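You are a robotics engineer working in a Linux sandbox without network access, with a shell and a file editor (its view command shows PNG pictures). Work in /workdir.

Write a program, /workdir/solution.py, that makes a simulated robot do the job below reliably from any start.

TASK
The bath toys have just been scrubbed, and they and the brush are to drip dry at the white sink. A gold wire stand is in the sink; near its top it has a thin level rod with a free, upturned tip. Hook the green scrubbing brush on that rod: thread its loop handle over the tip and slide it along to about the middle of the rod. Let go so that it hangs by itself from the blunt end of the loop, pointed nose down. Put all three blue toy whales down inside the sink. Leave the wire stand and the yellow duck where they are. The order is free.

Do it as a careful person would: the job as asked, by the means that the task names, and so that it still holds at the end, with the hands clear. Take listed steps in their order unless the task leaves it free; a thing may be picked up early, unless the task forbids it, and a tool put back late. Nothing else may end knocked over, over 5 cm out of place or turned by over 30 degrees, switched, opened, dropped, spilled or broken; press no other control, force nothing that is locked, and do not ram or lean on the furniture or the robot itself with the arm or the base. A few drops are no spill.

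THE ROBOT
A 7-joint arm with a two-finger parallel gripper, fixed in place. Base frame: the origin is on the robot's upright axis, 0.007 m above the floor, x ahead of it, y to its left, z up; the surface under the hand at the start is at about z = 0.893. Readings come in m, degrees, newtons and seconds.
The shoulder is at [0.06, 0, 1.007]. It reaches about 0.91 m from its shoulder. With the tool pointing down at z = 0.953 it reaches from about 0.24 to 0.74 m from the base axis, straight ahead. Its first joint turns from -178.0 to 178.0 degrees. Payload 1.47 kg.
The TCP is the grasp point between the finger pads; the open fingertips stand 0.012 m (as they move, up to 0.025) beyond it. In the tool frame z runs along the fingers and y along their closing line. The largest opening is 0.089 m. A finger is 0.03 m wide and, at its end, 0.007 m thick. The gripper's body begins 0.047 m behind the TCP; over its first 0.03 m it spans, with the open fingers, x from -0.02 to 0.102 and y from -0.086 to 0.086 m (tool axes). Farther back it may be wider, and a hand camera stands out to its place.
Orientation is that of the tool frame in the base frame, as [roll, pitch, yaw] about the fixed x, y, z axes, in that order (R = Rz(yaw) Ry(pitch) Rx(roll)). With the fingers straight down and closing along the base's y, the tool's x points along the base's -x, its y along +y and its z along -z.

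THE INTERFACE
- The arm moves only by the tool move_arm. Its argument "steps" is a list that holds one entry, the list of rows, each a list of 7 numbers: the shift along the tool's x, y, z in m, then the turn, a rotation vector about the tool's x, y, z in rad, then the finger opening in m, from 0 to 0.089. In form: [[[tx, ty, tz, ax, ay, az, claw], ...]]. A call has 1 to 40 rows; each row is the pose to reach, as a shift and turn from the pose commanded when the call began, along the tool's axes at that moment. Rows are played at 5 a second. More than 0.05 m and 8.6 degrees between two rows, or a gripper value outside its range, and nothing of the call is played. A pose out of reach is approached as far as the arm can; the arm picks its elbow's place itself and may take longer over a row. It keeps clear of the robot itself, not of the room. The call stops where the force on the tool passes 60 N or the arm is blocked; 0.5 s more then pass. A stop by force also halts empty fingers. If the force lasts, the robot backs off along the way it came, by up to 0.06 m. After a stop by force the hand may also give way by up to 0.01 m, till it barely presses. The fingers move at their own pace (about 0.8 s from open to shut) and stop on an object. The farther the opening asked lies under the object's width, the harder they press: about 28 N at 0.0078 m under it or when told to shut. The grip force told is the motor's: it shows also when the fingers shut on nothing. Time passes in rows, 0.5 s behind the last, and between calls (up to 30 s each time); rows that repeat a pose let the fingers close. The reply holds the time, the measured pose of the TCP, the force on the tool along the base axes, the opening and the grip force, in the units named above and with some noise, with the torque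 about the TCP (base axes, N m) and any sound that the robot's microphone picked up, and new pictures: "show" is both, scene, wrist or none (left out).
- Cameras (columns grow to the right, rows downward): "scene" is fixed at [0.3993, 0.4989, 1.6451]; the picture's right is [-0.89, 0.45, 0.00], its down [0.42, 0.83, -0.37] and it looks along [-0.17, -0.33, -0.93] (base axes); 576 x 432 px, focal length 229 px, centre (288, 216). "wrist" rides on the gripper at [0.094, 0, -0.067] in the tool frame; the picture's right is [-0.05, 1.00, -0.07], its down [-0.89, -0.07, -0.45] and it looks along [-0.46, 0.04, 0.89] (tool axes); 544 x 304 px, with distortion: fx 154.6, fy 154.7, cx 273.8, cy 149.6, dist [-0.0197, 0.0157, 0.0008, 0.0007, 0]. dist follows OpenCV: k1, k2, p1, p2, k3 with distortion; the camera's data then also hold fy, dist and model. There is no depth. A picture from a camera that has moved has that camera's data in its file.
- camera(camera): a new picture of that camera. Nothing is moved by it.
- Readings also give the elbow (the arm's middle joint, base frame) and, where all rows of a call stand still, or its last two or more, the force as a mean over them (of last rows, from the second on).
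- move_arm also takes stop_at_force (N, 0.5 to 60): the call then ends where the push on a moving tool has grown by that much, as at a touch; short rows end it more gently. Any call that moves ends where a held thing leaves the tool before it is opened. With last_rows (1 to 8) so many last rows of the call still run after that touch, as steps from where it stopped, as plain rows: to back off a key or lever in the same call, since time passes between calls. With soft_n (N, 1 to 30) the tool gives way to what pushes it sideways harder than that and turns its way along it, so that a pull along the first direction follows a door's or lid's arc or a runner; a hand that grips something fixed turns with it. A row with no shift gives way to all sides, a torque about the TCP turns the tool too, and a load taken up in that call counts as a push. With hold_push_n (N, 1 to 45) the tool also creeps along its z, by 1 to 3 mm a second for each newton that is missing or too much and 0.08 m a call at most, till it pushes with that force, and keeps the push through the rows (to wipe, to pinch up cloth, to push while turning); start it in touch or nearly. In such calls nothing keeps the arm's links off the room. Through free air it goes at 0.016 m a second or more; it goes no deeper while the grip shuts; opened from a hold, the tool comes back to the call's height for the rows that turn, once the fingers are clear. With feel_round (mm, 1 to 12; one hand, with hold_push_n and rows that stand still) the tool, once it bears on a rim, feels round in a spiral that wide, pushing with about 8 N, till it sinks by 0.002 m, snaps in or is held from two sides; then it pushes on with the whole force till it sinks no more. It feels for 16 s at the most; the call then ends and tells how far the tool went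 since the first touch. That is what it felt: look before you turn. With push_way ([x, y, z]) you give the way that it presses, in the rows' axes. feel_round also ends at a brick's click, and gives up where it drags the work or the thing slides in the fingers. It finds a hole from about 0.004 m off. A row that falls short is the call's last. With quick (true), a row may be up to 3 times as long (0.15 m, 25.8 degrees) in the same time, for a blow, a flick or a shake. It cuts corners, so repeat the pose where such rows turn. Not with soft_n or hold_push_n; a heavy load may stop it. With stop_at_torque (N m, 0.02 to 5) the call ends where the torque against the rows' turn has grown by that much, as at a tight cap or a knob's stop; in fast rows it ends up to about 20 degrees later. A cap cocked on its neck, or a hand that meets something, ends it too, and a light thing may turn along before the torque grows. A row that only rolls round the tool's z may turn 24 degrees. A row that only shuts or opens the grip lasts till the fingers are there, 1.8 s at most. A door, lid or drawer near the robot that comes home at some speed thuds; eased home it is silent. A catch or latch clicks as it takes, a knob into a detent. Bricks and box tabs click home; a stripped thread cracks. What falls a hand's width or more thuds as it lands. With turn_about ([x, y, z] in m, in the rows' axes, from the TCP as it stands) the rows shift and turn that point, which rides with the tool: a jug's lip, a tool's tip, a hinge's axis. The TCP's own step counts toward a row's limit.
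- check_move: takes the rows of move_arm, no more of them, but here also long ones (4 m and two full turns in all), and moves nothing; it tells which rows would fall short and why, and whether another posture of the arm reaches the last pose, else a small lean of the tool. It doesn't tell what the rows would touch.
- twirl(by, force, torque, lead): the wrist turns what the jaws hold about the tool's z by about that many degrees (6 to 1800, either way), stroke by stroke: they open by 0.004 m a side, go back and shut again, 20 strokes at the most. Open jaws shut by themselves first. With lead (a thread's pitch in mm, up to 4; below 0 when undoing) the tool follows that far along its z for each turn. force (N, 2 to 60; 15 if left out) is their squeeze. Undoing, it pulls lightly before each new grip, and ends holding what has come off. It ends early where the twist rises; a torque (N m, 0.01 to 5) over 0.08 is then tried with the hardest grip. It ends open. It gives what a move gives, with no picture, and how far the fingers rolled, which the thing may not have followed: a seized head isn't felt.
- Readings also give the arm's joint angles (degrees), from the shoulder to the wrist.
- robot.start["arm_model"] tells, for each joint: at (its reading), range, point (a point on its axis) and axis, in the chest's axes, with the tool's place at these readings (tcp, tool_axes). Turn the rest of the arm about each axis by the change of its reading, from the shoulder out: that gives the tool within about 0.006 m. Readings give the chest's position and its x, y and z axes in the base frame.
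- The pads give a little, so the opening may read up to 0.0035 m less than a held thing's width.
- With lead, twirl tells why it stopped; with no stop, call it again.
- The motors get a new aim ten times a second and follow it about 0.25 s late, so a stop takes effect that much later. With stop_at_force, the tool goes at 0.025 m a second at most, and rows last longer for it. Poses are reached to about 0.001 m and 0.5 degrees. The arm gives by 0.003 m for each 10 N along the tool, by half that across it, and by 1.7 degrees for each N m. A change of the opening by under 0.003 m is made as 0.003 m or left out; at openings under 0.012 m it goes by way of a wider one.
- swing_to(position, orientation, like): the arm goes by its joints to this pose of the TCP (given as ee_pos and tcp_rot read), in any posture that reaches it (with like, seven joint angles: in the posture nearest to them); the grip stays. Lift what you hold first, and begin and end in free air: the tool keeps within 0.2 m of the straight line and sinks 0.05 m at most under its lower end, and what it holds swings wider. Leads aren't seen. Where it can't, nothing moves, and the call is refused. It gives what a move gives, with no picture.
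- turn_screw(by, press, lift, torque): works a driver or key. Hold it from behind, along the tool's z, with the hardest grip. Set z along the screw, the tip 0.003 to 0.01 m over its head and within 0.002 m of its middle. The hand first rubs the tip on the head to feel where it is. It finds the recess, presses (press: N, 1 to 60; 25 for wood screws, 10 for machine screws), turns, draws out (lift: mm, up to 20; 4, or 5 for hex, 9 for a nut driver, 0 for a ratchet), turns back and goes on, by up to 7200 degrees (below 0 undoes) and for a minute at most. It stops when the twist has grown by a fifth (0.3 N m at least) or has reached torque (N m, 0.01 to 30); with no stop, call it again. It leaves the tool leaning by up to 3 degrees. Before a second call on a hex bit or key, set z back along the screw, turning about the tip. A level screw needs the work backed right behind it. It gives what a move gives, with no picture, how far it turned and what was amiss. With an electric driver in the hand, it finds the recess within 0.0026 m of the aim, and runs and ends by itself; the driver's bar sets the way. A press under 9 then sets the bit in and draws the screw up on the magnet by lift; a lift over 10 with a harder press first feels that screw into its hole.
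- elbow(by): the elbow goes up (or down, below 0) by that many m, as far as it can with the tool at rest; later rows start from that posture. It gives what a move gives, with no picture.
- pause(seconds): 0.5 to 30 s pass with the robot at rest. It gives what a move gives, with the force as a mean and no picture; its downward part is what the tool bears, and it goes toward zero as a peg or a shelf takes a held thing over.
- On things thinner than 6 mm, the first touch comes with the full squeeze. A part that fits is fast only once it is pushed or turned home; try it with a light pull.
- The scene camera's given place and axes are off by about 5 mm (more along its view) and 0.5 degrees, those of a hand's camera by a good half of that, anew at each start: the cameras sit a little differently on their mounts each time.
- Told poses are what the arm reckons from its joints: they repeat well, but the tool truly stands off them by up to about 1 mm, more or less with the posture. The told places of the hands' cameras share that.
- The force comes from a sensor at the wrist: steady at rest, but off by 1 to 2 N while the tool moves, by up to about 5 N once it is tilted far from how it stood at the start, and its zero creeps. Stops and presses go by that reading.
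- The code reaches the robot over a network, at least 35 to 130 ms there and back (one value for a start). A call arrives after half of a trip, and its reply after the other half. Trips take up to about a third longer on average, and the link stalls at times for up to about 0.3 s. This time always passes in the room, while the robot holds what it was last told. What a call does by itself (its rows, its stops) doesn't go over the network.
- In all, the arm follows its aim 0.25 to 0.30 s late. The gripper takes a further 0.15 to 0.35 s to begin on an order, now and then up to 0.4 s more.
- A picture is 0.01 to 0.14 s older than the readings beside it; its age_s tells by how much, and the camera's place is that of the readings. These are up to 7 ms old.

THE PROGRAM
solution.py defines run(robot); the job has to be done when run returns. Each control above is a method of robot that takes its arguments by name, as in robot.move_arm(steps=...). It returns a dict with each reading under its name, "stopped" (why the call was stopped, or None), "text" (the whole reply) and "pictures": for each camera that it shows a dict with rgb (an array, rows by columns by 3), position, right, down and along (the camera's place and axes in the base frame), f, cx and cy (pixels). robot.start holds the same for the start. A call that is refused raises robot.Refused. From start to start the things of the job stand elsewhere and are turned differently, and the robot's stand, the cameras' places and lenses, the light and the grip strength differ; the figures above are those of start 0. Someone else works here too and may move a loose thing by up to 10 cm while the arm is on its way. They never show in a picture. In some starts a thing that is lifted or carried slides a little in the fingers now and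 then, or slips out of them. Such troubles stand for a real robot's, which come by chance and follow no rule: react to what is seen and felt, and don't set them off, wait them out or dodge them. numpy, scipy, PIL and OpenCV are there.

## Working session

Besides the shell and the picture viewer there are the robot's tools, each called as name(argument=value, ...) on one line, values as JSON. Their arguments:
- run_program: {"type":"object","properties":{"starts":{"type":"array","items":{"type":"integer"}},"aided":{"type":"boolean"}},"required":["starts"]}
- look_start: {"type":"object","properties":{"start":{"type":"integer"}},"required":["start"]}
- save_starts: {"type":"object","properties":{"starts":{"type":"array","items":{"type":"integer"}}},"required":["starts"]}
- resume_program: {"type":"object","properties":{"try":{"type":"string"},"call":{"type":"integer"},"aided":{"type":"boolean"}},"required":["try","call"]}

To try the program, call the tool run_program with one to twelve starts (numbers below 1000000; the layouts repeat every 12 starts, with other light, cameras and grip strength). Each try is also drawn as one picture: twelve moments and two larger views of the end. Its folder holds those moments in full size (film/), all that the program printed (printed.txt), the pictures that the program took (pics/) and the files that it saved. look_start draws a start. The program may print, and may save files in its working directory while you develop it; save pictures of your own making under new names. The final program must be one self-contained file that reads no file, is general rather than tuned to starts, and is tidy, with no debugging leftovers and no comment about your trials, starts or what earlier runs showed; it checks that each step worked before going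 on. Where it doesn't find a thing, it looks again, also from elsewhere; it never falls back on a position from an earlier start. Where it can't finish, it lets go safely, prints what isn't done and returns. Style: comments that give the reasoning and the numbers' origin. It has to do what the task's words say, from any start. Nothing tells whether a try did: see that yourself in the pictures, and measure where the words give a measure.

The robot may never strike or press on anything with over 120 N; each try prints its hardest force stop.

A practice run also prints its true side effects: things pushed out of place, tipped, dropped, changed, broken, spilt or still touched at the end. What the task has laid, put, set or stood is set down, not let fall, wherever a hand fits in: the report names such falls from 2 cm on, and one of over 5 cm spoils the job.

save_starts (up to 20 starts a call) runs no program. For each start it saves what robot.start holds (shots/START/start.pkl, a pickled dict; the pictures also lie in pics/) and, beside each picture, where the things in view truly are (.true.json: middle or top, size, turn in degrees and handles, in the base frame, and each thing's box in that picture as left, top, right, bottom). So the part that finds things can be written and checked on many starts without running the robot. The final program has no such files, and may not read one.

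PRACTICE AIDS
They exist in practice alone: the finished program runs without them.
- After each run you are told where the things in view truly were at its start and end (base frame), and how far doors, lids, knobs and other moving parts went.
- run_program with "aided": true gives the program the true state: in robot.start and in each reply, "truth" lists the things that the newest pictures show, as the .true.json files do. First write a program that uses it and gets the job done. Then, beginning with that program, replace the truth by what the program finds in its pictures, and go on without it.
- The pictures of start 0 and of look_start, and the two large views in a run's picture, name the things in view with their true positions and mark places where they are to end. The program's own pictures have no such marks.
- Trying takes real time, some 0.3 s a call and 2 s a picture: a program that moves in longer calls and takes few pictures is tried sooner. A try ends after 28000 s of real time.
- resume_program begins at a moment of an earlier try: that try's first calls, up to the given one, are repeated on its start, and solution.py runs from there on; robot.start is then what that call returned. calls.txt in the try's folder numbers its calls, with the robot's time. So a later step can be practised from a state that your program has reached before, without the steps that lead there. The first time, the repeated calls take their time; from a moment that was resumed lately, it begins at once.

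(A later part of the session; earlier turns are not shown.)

```bash
cd /workdir && sed -n 1,520p solution.py
```

```text
"""Hang the scrubbing brush on the wire stand and set the three whales in the sink.

The wrist camera looks the place over from two rows of lookouts. There is no depth, so known
shapes are fitted to many pictures at once: the counter's and the sink's edges, the stand's wires,
and the coloured outlines of brush and whales. All else that stands about is carved out of the
same pictures as an obstacle.

The robot does not keep clear of the room by itself, so every grip, posture and way is chosen on a
model of the whole arm. Each step is checked by sight or by touch. After a setback the hand puts
back what it holds and the place is looked over again; the same look ends the job. A brush that has
slipped out and fallen on its side is first stood up again.

Lengths are in metres and angles in radians unless a name says otherwise.
"""
from functools import partial
from typing import NamedTuple

import cv2
import numpy as np
from scipy import ndimage
from scipy.optimize import least_squares
from scipy.sparse.csgraph import dijkstra
from scipy.spatial import cKDTree
from scipy.spatial.transform import Rotation

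UP = np.array([0.0, 0.0, 1.0])
DEG = np.pi / 180


# ---------------------------------------------------------------- shapes
# All sizes were measured by triangulation in wrist pictures. They give shapes only:
# where each thing stands is found anew.

# Room frame: the origin is over the middle of the sink unit, level with the counter;
# x points to the wall and y along the counter that the things lie on.
COUNTER_FRONT, COUNTER_END, WALL = -0.364, 0.295, 0.295
WORKTOP = 0.9  # the usual height of a counter: only the first guess of the fit
RIM, SINK_FLOOR = -0.04, -0.35
ROOM_EDGES = [
    [(COUNTER_FRONT, 0.31, 0), (COUNTER_FRONT, 0.65, 0)],
    [(COUNTER_FRONT, 0.65, 0), (COUNTER_FRONT, 1.10, 0)],
    [(-0.35, COUNTER_END, 0), (-0.10, COUNTER_END, 0)],
    [(-0.10, COUNTER_END, 0), (0.25, COUNTER_END, 0)],
    [(-0.307, -0.24, RIM), (-0.307, 0.22, RIM)],  # the rim's front
    [(-0.27, -0.28, RIM), (0.15, -0.28, RIM)],  # the rim's far side
    [(-0.322, -0.60, 0), (-0.322, -0.31, 0)],  # the front of the counter beyond the sink
]
TALLEST = 0.26  # a large bottle
SINK_X, SINK_SIDE = (-0.275, 0.155), 0.25  # the basin's inside
DRAIN = np.array([[-0.025, 0, SINK_FLOOR - 0.02, 0.058]])  # a ball that covers it
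FURNITURE = np.array([  # boxes: x, y and z from and to
    [(COUNTER_FRONT, 1), (COUNTER_END, 2), (-1, 0)],
    [(-0.322, 1), (-2, -0.29), (-1, 0.005)],  # the counter beyond the sink
    [(-0.322, 1), (-2, -0.34), (-1, TALLEST)],  # and whatever may stand on it
    [(-0.307, -0.277), (-0.3, 0.3), (-1, RIM)],  # the sink's four walls and its floor
    [(SINK_X[1], 1), (-0.3, 0.3), (-1, RIM)],
    [(-0.307, 1), (SINK_SIDE, 0.4), (-1, RIM)],
    [(-0.307, 1), (-0.4, -SINK_SIDE), (-1, RIM)],
    [(-0.307, 1), (-0.3, 0.3), (-1, SINK_FLOOR)],
    [(0.03, 1), (-0.04, 0.04), (0.17, 0.33)],  # the tap's spout
    [(0.15, 1), (-0.12, 0.12), (-1, 0.2)],  # and its handles
    [(WALL, 1), (-2, 2), (-1, 2)],
    [(0.17, 1), (-2, 2), (0.24, 2)],  # the window sill
    [(0.04, 1), (0.8, 2), (0.45, 2)],  # the wall shelf
])


# ---------------------------------------------------------------- geometry

def turn(axis, angle):
    """Rotation matrix (or matrices) about a coordinate axis."""
    return Rotation.from_rotvec(np.multiply.outer(angle, np.eye(3)["xyz".index(axis)])).as_matrix()


def unit(v):
    return v / np.linalg.norm(v, axis=-1, keepdims=True)


def along_line(corners, step):
    """Points about `step` apart on the line through the corners (of any dimension)."""
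    corners = np.asarray(corners, float)
    way = np.r_[0, np.cumsum(np.linalg.norm(np.diff(corners[:, :3], axis=0), axis=1))]
    at = np.linspace(0, way[-1], int(np.ceil(way[-1] / step)) + 1)
    return np.column_stack([np.interp(at, way, column) for column in corners.T])


class Pose:
    """A frame, or a batch of frames: origin p and axes R (columns) in the parent frame."""

    def __init__(self, p=(0, 0, 0), R=np.eye(3)):
        self.p, self.R = np.array(p, float), np.array(R, float)

    def __call__(self, points):
        if self.R.ndim == 2:
            return np.asarray(points, float) @ self.R.T + self.p
        return np.einsum("...ij,...j", self.R, points) + self.p

    def __matmul__(self, other):
        return Pose(self(other.p), self.R @ other.R)

    def __getitem__(self, index):
        return Pose(self.p[index] if self.p.ndim > 1 else self.p, self.R[index] if self.R.ndim > 2 else self.R)

    @property
    def inv(self):
        back = Pose(R=np.swapaxes(self.R, -1, -2))
        return Pose(back(-self.p), back.R)

    def nudged(self, shift, rotvec=(0, 0, 0)):
        """This frame shifted and turned about its own origin, along the parent's axes."""
        return Pose(self.p + shift, Rotation.from_rotvec(rotvec).as_matrix() @ self.R)

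    def near(self, other, distance, angle):
        return (np.linalg.norm(self.p - other.p) < distance
                and Rotation.from_matrix(self.R.T @ other.R).magnitude() < angle)


def heading(pose):
    """The bearing of the frame's x axis."""
    return np.arctan2(pose.R[1, 0], pose.R[0, 0])


# ---------------------------------------------------------------- the things
# Solids are unions of balls: rows of (x, y, z, radius).

def chain(step, *corners):
    """Balls about `step` apart that lead through the given ones."""
    return along_line(corners, step)


def mirrored(balls):
    return np.vstack([balls, balls * [1, -1, 1, 1]])


def placed(pose, balls, scale=1.0):
    """The balls of a frame, in its parent frame."""
    return np.column_stack([pose(balls[:, :3] * scale), balls[:, 3] * scale])


def depth_below(R, balls):
    """How far the solid reaches below its origin when it is turned so."""
    return np.max(balls[:, 3] - R[..., 2, :] @ balls[:, :3].T, axis=-1)


# Whale frame: the origin is the middle of the egg-shaped body, x points to the tail.
WHALE_REST = 0.020  # height of that origin over what the whale stands on
WHALE = np.vstack([
    chain(0.0035, (-0.014, 0, 0, 0.0165), (-0.007, 0, 0, 0.021), (0, 0, 0, 0.0222),
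          (0.007, 0, 0, 0.021), (0.014, 0, 0, 0.0165)),
    chain(0.004, (0.025, 0, 0.004, 0.009), (0.035, 0, 0.014, 0.006), (0.038, 0, 0.022, 0.005)),
    chain(0.004, (0.039, -0.009, 0.025, 0.0045), (0.039, 0.009, 0.025, 0.0045)),
    mirrored(np.array([[-0.003, 0.02, -0.006, 0.0055]])),
])
FLUKES = np.array([0.039, 0, 0.025])  # the middle of the raised tail fin

# Brush frame: the origin is under its middle, at the bristles' ends; x points to the nose.
# Only the green parts are modelled. The loop's hole spans x -0.056..0.044, z 0.037..0.068.
BRUSH_OUTLINE = [(-0.0755, 0.012), (-0.069, 0.018), (0.041, 0.0255), (0.053, 0.022), (0.066, 0.012),
                 (0.076, 0)]
BRUSH = np.vstack(
    [chain(0.007, *[(x, y * part, 0.0315, 0.0055) for x, y in BRUSH_OUTLINE])
     for part in np.linspace(-1, 1, 7)]
    + [mirrored(chain(0.006, *[(x, 0.0045, z, 0.008) for x, z in [
        (-0.064, 0.04), (-0.064, 0.064), (-0.054, 0.075), (0.034, 0.076), (0.048, 0.066), (0.055, 0.04)]]))])
BRISTLES = mirrored(chain(0.014, (-0.066, 0.01, 0.015, 0.016), (0.04, 0.017, 0.015, 0.016),
                          (0.066, 0, 0.015, 0.016)))
PLATE = 0.026, 0.037  # z of its faces; the bristles stand on the first
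BAR = np.array([0.003, 0, 0.076])  # the middle of the loop's bar
BAR_DEPTH = 0.005  # it is held so far beyond the TCP, in the middle of the 37 mm long pads
LOOP_END = -0.0525  # x of the rod's axis when the blunt end rests on it
LOOP_MIDDLE = -0.022  # and while it is threaded, which leaves 14 mm over the upturned tip and more to the fingers

# Stand frame: the origin is the middle of the rod, x runs from its tip to its root.
ROD_HEIGHT = 0.185  # over the counter
ROD_TIP = np.array([-0.068, 0, 0.016])
ROD_MIDDLE = 0.025  # the middle third of its length, and the error of seeing it
HEXAGON = [(0.078 * np.sin(a), 0.078 * np.cos(a) - 0.02, -0.201) for a in np.arange(7) * 60 * DEG]
STAND_WIRES = [
    [(-0.058, 0, 0), (0.071, 0, 0)],
    [(0.073, 0, 0), (0.073, 0, 0.030)],
    [(0.073, 0, 0.030), (0.035, -0.088, 0.030)],
    [(0.035, -0.088, 0.030), (-0.035, -0.088, 0.030)],
    *[[(x, -0.088, -0.201), (x, -0.088, 0.076)] for x in (-0.035, 0.035)],
    *[[(x, -0.088, 0.076), (0, -0.088, 0.113)] for x in (-0.035, 0.035)],
    *zip(HEXAGON, HEXAGON[1:]),
]
# As an obstacle, the basket under the hexagon is a stack of hexagons.
STAND = np.vstack([chain(0.007, (*a, 0.003), (*b, 0.003)) for a, b in STAND_WIRES + [(ROD_TIP, (-0.058, 0, 0))]]
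                  + [chain(0.013, *[(x, y, z, 0.003) for x, y, _ in HEXAGON]) for z in np.arange(-0.53, -0.21, 0.02)])
BASKET = chain(0.03, (0, -0.02, -0.24, 0.08), (0, -0.02, -0.535, 0.08))

# The arm's links, from their outlines in the scene camera. A row names two joints (0 to 6), then
# a ball's offset from the first (along its axis, along the other's, and across both) and its radius.
LINKS = np.array(
    [(2, 3, ahead, aside, 0, 0.052) for ahead, aside in ((-0.11, 0), (-0.06, 0.02))]
    + [(3, 4, ahead, 0, 0, 0.05) for ahead in (0.03, -0.015, -0.06)]
    + [(4, 3, ahead, aside, 0, 0.044) for ahead, aside in (
        (-0.3, -0.06), (-0.26, -0.05), (-0.23, -0.03), (-0.22, 0), (-0.185, 0), (-0.15, 0))]
    + [(4, 5, ahead, aside, 0, 0.037 if aside < -0.04 else 0.041) for ahead, aside in (
        (-0.115, -0.022), (-0.075, -0.044), (-0.038, -0.05), (0, -0.05), (0, -0.015), (0, 0.02))]
    + [(6, 5, ahead, 0, across, 0.042) for ahead, across in ((-0.1, -0.035), (-0.1, 0), (-0.06, 0), (-0.02, 0))])
LEVERS = np.array([0.7, 0.7, 0.5, 0.5, 0.3, 0.3, 0.12])  # about how far each joint swings the hand
STRAIGHT_ELBOW = 31 * DEG  # the arm is at full stretch where the fourth joint reads 23 degrees
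# The robot's own column and its camera mast, in the base frame.
PEDESTAL = np.vstack([chain(0.04, (0.06, 0, 0.7, 0.065), (0.06, 0, 1.0, 0.075)),
                      chain(0.02, (-0.105, 0.174, 0.7, 0.025), (-0.105, 0.174, 1.5, 0.025)),
                      (-0.067, 0.156, 1.536, 0.08)])


# ---------------------------------------------------------------- pictures

def fingertip(opening):
    """How far the fingertips stand beyond the TCP: 12 mm when open, 25 mm when shut."""
    return np.interp(opening, [0.03, 0.05, 0.07, 0.089], [0.025, 0.023, 0.019, 0.012])


class View:
    """A wrist picture freed of lens distortion, with the hand's own parts masked out."""

    def __init__(self, picture, tool, opening, mount, white):
        f = picture["f"]
        self.K = np.array([[f, 0, picture["cx"]], [0, picture.get("fy", f), picture["cy"]], [0, 0, 1]])
        self.size = picture["rgb"].shape[1::-1]
        maps = cv2.initUndistortRectifyMap(self.K, np.array(picture.get("dist", np.zeros(5)), float),
                                           None, self.K, self.size, cv2.CV_32FC1)
        rgb = np.ascontiguousarray(picture["rgb"], np.uint8)
        self.rgb = cv2.remap(rgb, *maps, cv2.INTER_CUBIC, borderMode=cv2.BORDER_REPLICATE)
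        self.told = Pose(picture["position"],
                         np.column_stack([picture[k] for k in ("right", "down", "along")]))
        self.tool = tool
        self.calibrate(mount, white)
        self.valid = cv2.remap(np.ones(rgb.shape[:2], np.uint8), *maps, cv2.INTER_NEAREST)
        self.valid[[0, -1]] = self.valid[:, [0, -1]] = 0
        self._mask_hand(opening)

    def calibrate(self, mount, white):
        """Take on the camera's offset from its told place and the colour that white has in it."""
        self.pose, self.white = self.told @ mount, white
        self._masks, self._outlines = {}, {}

    def _mask_hand(self, opening):
        # Each part is the hull of rectangles (half depth, y from, y to, z), 2 mm oversize.
        y, z = opening / 2 - 0.002, fingertip(opening) + 0.002
        pad = [(0.017, y, y + 0.012, z), (0.017, y, y + 0.018, z - 0.055)]
        link = [(0.017, y, y + 0.02, z - 0.04), (0.019, y / 2, y + 0.046, -0.045)]
        body = [(0.04, 0, 0.045, -0.046), (0.04, 0, 0.07, -0.055)]
        for part in (pad, link, body):
            for side in (-1, 1):
                corners = [(sign * x, side * edge, depth) for x, near, far, depth in part
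                           for sign in (-1, 1) for edge in (near, far)]
                outline = cv2.convexHull(self.project(self.tool(corners)).astype(np.int32))
                cv2.fillConvexPoly(self.valid, outline, 0)

    def project(self, points):
        """Pixel (column, row) of base-frame points; what is behind the camera lands far outside."""
        c = self.pose.inv(points)
        return c[..., :2] / np.maximum(c[..., 2:], 1e-3) * self.K[[0, 1], [0, 1]] + self.K[:2, 2]

    def rays(self, pixels):
        """Unit directions, in the base frame, through these pixels."""
        flat = (np.asarray(pixels, float) - self.K[:2, 2]) / self.K[[0, 1], [0, 1]]
        return unit(np.concatenate([flat, np.ones_like(flat[..., :1])], axis=-1)) @ self.pose.R.T

    def sample(self, image, pixels):
        """The image at a 2-D array of pixels, and whether the room is seen there."""
        pixels = np.clip(pixels, -9, 9999).astype(np.float32)
        return (cv2.remap(image, pixels, None, cv2.INTER_LINEAR),
                cv2.remap(self.valid, pixels, None, cv2.INTER_NEAREST) > 0)

    def mask(self, colour):
        """Where the picture is "blue" or "green", by ratios of the channels, which shade leaves alone."""
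        if colour not in self._masks:
            rgb = cv2.GaussianBlur(self.rgb.astype(np.float32), (0, 0), 0.6)
            cast = np.clip((255 - rgb.min(axis=2, keepdims=True)) / 30, 0, 1)  # glare has no cast
            red, green, blue = np.log(rgb / self.white ** cast + 10).transpose(2, 0, 1)
            # The limits lie half way from wood and sink (0) to the palest whale and to the brush,
            # which is paler and bluer where it gleams in the window's light.
            if colour == "blue":
                coloured = (blue - red > 0.11) & (blue - green > -0.15)
            else:
                gleam = np.interp(rgb[..., 1], (150, 210), (0, 1))
                coloured = (green - red > 0.17 - 0.11 * gleam) & (green - blue > 0.17 - 0.15 * gleam)
            self._masks[colour] = np.uint8(255) * coloured
        return self._masks[colour]

    def outline(self, colour):
        """The colour's edges, but for where hand or frame cut it: rows (origin, ray, outward way)."""
        if colour not in self._outlines:
            inside, seen = self.mask(colour) > 0, self.valid > 0
            down = np.argwhere((inside[1:] != inside[:-1]) & seen[1:] & seen[:-1]) + [0.5, 0]
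            right = np.argwhere((inside[:, 1:] != inside[:, :-1]) & seen[:, 1:] & seen[:, :-1]) + [0, 0.5]
            edges = np.vstack([down, right])
            rise = np.gradient(cv2.GaussianBlur(inside.astype(np.float32), (0, 0), 1.2))
            inward = np.column_stack([ndimage.map_coordinates(r, edges.T, order=1) for r in rise]) + 1e-6
            rays = self.rays(edges[:, ::-1])
            outward = unit(rays - self.rays((edges + inward)[:, ::-1]))
            self._outlines[colour] = np.stack([np.broadcast_to(self.pose.p, rays.shape), rays, outward], axis=1)
        return self._outlines[colour]


def calibrate_mount(views):
    """The camera's offset from its told place, from features that two pictures share.

    The two rays to one feature have to meet; the offset that makes them do so is kept
    near zero by the told tolerance (3 mm, 0.3 degrees).
    """
    sift, matcher = cv2.SIFT_create(contrastThreshold=0.02), cv2.BFMatcher()
    found = [sift.detectAndCompute(cv2.cvtColor(v.rgb, cv2.COLOR_RGB2GRAY),
                                   cv2.erode(v.valid, np.ones((9, 9)))) for v in views]
    pairs = []
    for i, (points_a, words_a) in enumerate(found):
        for j, (points_b, words_b) in enumerate(found[:i]):
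            a, b = views[i], views[j]
            if min(len(points_a), len(points_b)) < 2 or not 0.05 < np.linalg.norm(a.pose.p - b.pose.p) < 0.4:
                continue
            good = [m for m, n in matcher.knnMatch(words_a, words_b, k=2) if m.distance < 0.7 * n.distance]
            if good:
                pairs.append((a.told, a.rays([points_a[m.queryIdx].pt for m in good]) @ a.pose.R,
                              b.told, b.rays([points_b[m.trainIdx].pt for m in good]) @ b.pose.R))

    def mount(x):
        return Pose().nudged(0.003 * x[:3], 0.3 * DEG * x[3:])

    def misses(x):
        out = [x]
        for a, rays_a, b, rays_b in pairs:
            a, b = a @ mount(x), b @ mount(x)
            rays_a, rays_b, base = rays_a @ a.R.T, rays_b @ b.R.T, unit(b.p - a.p)
            miss = np.sum(unit(np.cross(base, rays_a)) * rays_b, axis=1) / 0.003  # half a pixel
            out.append(0.5 * miss / np.sqrt(1 + miss ** 2 / 9))  # a wrong match counts little
        return np.concatenate(out)

    return mount(least_squares(misses, np.zeros(6), max_nfev=30).x)


# ---------------------------------------------------------------- the room

def find_room(views, height):
    """The room frame, from the straight edges of the counters and of the sink's rim."""
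    cell = 0.01
    ticks = np.arange(-1.5, 1.5, cell)
    grid = np.stack(np.meshgrid(ticks, ticks, [height], indexing="ij"), axis=-1)[:, :, 0]
    samples = [v.sample(cv2.GaussianBlur(v.rgb, (0, 0), 1), v.project(grid)) for v in views]
    count = sum(seen.astype(np.float32) for _, seen in samples)
    plan = sum(np.log(rgb + np.float32(20)) * seen[..., None] for rgb, seen in samples)
    plan /= np.where(count > 0, count, np.nan)[..., None]

    # Try every heading and place on this plan view. An edge scores by its mean colour step,
    # in which grain and tiles cancel out.
    best, middle = (-1, None), len(ticks) // 2
    for yaw in np.arange(-70, 70.1, 1.0):
        spin = cv2.getRotationMatrix2D((middle, middle), -yaw, 1)
        turned = cv2.warpAffine(plan, spin, plan.shape[:2], borderValue=(np.nan,) * 3)
        steps = [np.nan_to_num(np.gradient(turned, axis=k)) for k in (0, 1)]
        score = 0
        for a, b in np.array(ROOM_EDGES)[:, :, :2] / cell:
            span = np.maximum(np.abs(b - a), 2).astype(int)
            step = np.linalg.norm(cv2.blur(steps[np.argmin(span)], tuple(span[::-1])), axis=2)
            score = score + np.roll(np.sqrt(step), -np.round((a + b) / 2).astype(int), (0, 1))
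        score = score * np.outer((ticks > 0.45) & (ticks < 1.0), np.abs(ticks) < 0.9)  # within reach
        i, j = np.unravel_index(np.argmax(score), score.shape)
        if score[i, j] > best[0]:
            best = score[i, j], Pose(R=turn("z", yaw * DEG)) @ Pose((ticks[i], ticks[j], height))
    return best[1]


def fit_lines(views, images, pose, lines, response, reaches, level=False):
    """Shift an upright frame (if `level`, at its height) and turn it about z until its lines lie on the pictures'.

    `response` rates colour profiles taken across a line; each round searches that many pixels
    of `reaches` to either side. Returns the frame and the share of the lines found in place.
    """
    dots = [along_line(line, 0.012)[1:-1] for line in lines]
    ahead = np.concatenate([d + 0.001 * unit(np.subtract(b, a)) for d, (a, b) in zip(dots, lines)])
    dots = np.concatenate(dots)
    share, shift = 0.0, np.array([0.01, 0.01, 0 if level else 0.01])
    for reach in reaches:
        offsets = np.arange(-reach - 5, reach + 5.1, 0.5)
        found = []
        for view, image in zip(views, images):
            pixels = view.project(pose(dots))
            across = unit(view.project(pose(ahead)) - pixels + 1e-9)[:, ::-1] * [1, -1]
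            profile, seen = view.sample(image, pixels[:, None] + offsets[:, None] * across[:, None])
            rating = response(profile.astype(np.float32))
            rating = rating * (np.abs(offsets) <= reach) * (1 - 0.4 * (offsets / reach) ** 2)
            keep = seen.all(axis=1) & (rating.max(axis=1) > 0)
            hits = pixels + offsets[rating.argmax(axis=1), None] * across
            found.append((view, dots[keep], hits[keep], across[keep]))

        def misses(x):
            moved = pose.nudged(shift * x[:3], 0.05 * x[3] * UP)
            return np.concatenate([np.sum((view.project(moved(d)) - hits) * across, axis=1)
                                   for view, d, hits, across in found] + [0.5 * x])

        fit = least_squares(misses, np.zeros(4), loss="cauchy", f_scale=max(0.7, reach / 4))
        pose = pose.nudged(shift * fit.x[:3], 0.05 * fit.x[3] * UP)
        share = np.sum(np.abs(fit.fun[:-4]) < 1) / max(len(fit.fun) - 4, 30)
    return pose, share


def edge_response(profile):
    return np.linalg.norm(ndimage.gaussian_filter1d(np.log(profile + 20), 1.5, axis=1, order=1), axis=2)


def refine_room(views, room):
    """The best of several fits, as the rim's and the counter's edges run close beside each other."""
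    guesses = [room @ Pose((0, y, z)) for y in (-0.012, 0, 0.012) for z in (-0.012, 0, 0.012)]
    fits = [fit_lines(views, [v.rgb for v in views], guess, ROOM_EDGES, edge_response, reaches)
            for guess, reaches in [(room, (8, 5, 3, 3))] + [(guess, (4, 3, 2)) for guess in guesses]]
    return max(fits, key=lambda fit: fit[1])


def level_grid(xs, ys, z, cell):
    """Points of a level rectangle, as a 2-D array of points."""
    return np.stack(np.meshgrid(np.arange(*xs, cell), np.arange(*ys, cell), [z], indexing="ij"), axis=-1)[:, :, 0]


def find_white(views, room):
    """The camera's colour cast, read off the white sink."""
    floor = room(level_grid((-0.2, 0.1), (-0.2, 0.2), SINK_FLOOR, 0.02))
    samples = [v.sample(v.rgb, v.project(floor)) for v in views if abs(room.inv(v.pose.p)[1]) < 0.4]
    colours = np.concatenate([rgb[seen] for rgb, seen in samples] + [[[128] * 3]]) + 1.0
    colours = colours[colours.max(axis=1) < 250]
    return np.median(colours / colours.mean(axis=1, keepdims=True), axis=0).astype(np.float32)


# ---------------------------------------------------------------- finding whales and brush

class Kind(NamedTuple):
    name: str
    colour: str
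    balls: np.ndarray  # the parts that have this colour
    bulk: np.ndarray  # all of it, coarsely
    reach: float  # from the origin to the farthest part
    middle: np.ndarray
    rests: list  # the ways it can lie, upright first: its roll in degrees and the height of its middle
    shadow: float  # width of the shade round its foot
    size_spread: float
    grip_widths: tuple  # what the fingers may read on it


class Thing:
    """A thing as it was seen: pose, size factor, and how well its outline matched (0 to 1)."""

    def __init__(self, kind, pose, scale=1.0, match=0.0):
        self.kind, self.pose, self.scale, self.match = kind, pose, scale, match

    @property
    def balls(self):
        return placed(self.pose, self.kind.balls, self.scale)

    @property
    def bulk(self):
        return placed(self.pose, self.kind.bulk, self.scale)

    def veiled(self, origins, rays):
        """How deep each ray goes into the brush's bristles before it comes to the green."""
        below = self.pose.inv(origins)[:, 2] < PLATE[0]
        if self.kind is WHALES or not below.any():
            return np.zeros(len(rays))
        return below * -nearest_balls(origins, rays, placed(self.pose, BRISTLES))[0]


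WHALES = Kind("whale", "blue", WHALE, WHALE[::2], reach=0.052,
              middle=np.zeros(3), rests=[(0, WHALE_REST)] + [(roll, 0.022) for roll in (-115, -57, 57, 115)],
              shadow=0.014, size_spread=0.08, grip_widths=(0.015, 0.056))
BRUSHES = Kind("brush", "green", BRUSH, np.vstack([BRISTLES, BRUSH[::9]]), reach=0.1,
               middle=0.04 * UP, rests=[(0, 0.04)],
               shadow=0.021, size_spread=0.005, grip_widths=(0.018, 0.032))
# A brush that has slipped out of the fingers may lie on its side, on the edges of its plate and its bar.
FALLEN = BRUSHES._replace(name="fallen brush", middle=0.055 * UP, rests=[(-105, 0.02), (105, 0.02)],
                          shadow=0.01, grip_widths=(0.011, 0.045))
# The leeway of a thing's shift and turn: on a level top, on the rod, and (in tool axes) in the fingers.
STANDING = np.array([0.05, 0.05, 0.002, 0.01, 0.01, 2.0])
TOPPLED = np.array([0.05, 0.05, 0.003, 0.2, 0.2, 2.0])
HANGING = np.array([0.004, 0.03, 0.01, 0.2, 0.2, 0.05])
GRIPPED = np.array([0.004, 0.0015, 0.004, 0.006, 0.12, 0.006])
# An outline that is a pixel off all round overlaps by 0.8, one laid on a larger patch of its colour by 0.6.
# GOOD tells these apart; FAIR does where a thing is expected, and may be shaded or partly hidden.
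GOOD, FAIR = 0.72, 0.55


def nearest_balls(origins, rays, balls):
    """For each ray: by how much it misses the solid (below 0: a hit), and the ball it is nearest."""
    middle = balls[:, :3].mean(axis=0)
    centres, origins = (balls[:, :3] - middle).astype(np.float32), origins - middle
    feet = (origins - np.sum(origins * rays, axis=1, keepdims=True) * rays).astype(np.float32)
    square = (np.sum(centres ** 2, axis=1) + np.sum(feet ** 2, axis=1)[:, None]
              - 2 * feet @ centres.T - (rays.astype(np.float32) @ centres.T) ** 2)
    gaps = np.sqrt(np.abs(square)) - balls[:, 3].astype(np.float32)
    return gaps.min(axis=1), gaps.argmin(axis=1)


def fit_outline(views, thing, leeway, pivot=None, resize=False):
    """Move and size the thing until the rays along its colour's edge graze it.

    `leeway` says how far it is expected to shift along and turn about the axes of the frame
    `pivot`, or its own.
    """
    pivot = pivot or thing.pose
    edges = np.concatenate([v.outline(thing.kind.colour) for v in views])
    aside = np.linalg.norm(np.cross(thing.pose.p - edges[:, 0], edges[:, 1]), axis=1)
    edges = edges[aside < thing.kind.reach + 0.02]
    origins, rays, outward = edges[::len(edges) // 600 + 1].transpose(1, 0, 2)
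    prior = np.diag(1 / np.r_[leeway, thing.kind.size_spread if resize else 1e-4] ** 2)
    x = np.zeros(7)
    fitted = Thing(thing.kind, thing.pose, thing.scale)
    for blur in np.geomspace(0.012, 0.001, 12):  # edges farther off than this count little
        balls = fitted.balls
        gap, index = nearest_balls(origins, rays, balls)
        centre, radius = balls[index, :3], balls[index, 3]
        depth = np.sum((centre - origins) * rays, axis=1)
        out, lever = unit(origins + depth[:, None] * rays - centre), centre - fitted.pose.p
        slope = np.column_stack([out @ pivot.R, np.cross(centre - pivot(x[:3]), out) @ pivot.R,
                                 np.sum(out * lever, axis=1) + radius])
        noise = 0.001 + np.abs(depth) / views[0].K[0, 0]  # the model's error and one pixel
        weight = 0.1 / noise ** 2 / (1 + (gap / (blur + noise)) ** 2) ** 2  # ten neighbours err alike
        weight *= np.sum(out * outward, axis=1) > 0.2  # a neighbour's edge faces the other way
        weight *= fitted.veiled(origins, rays) < 0.002
        x += np.linalg.solve(slope.T * weight @ slope + prior, slope.T @ (weight * gap) - prior @ x)
```

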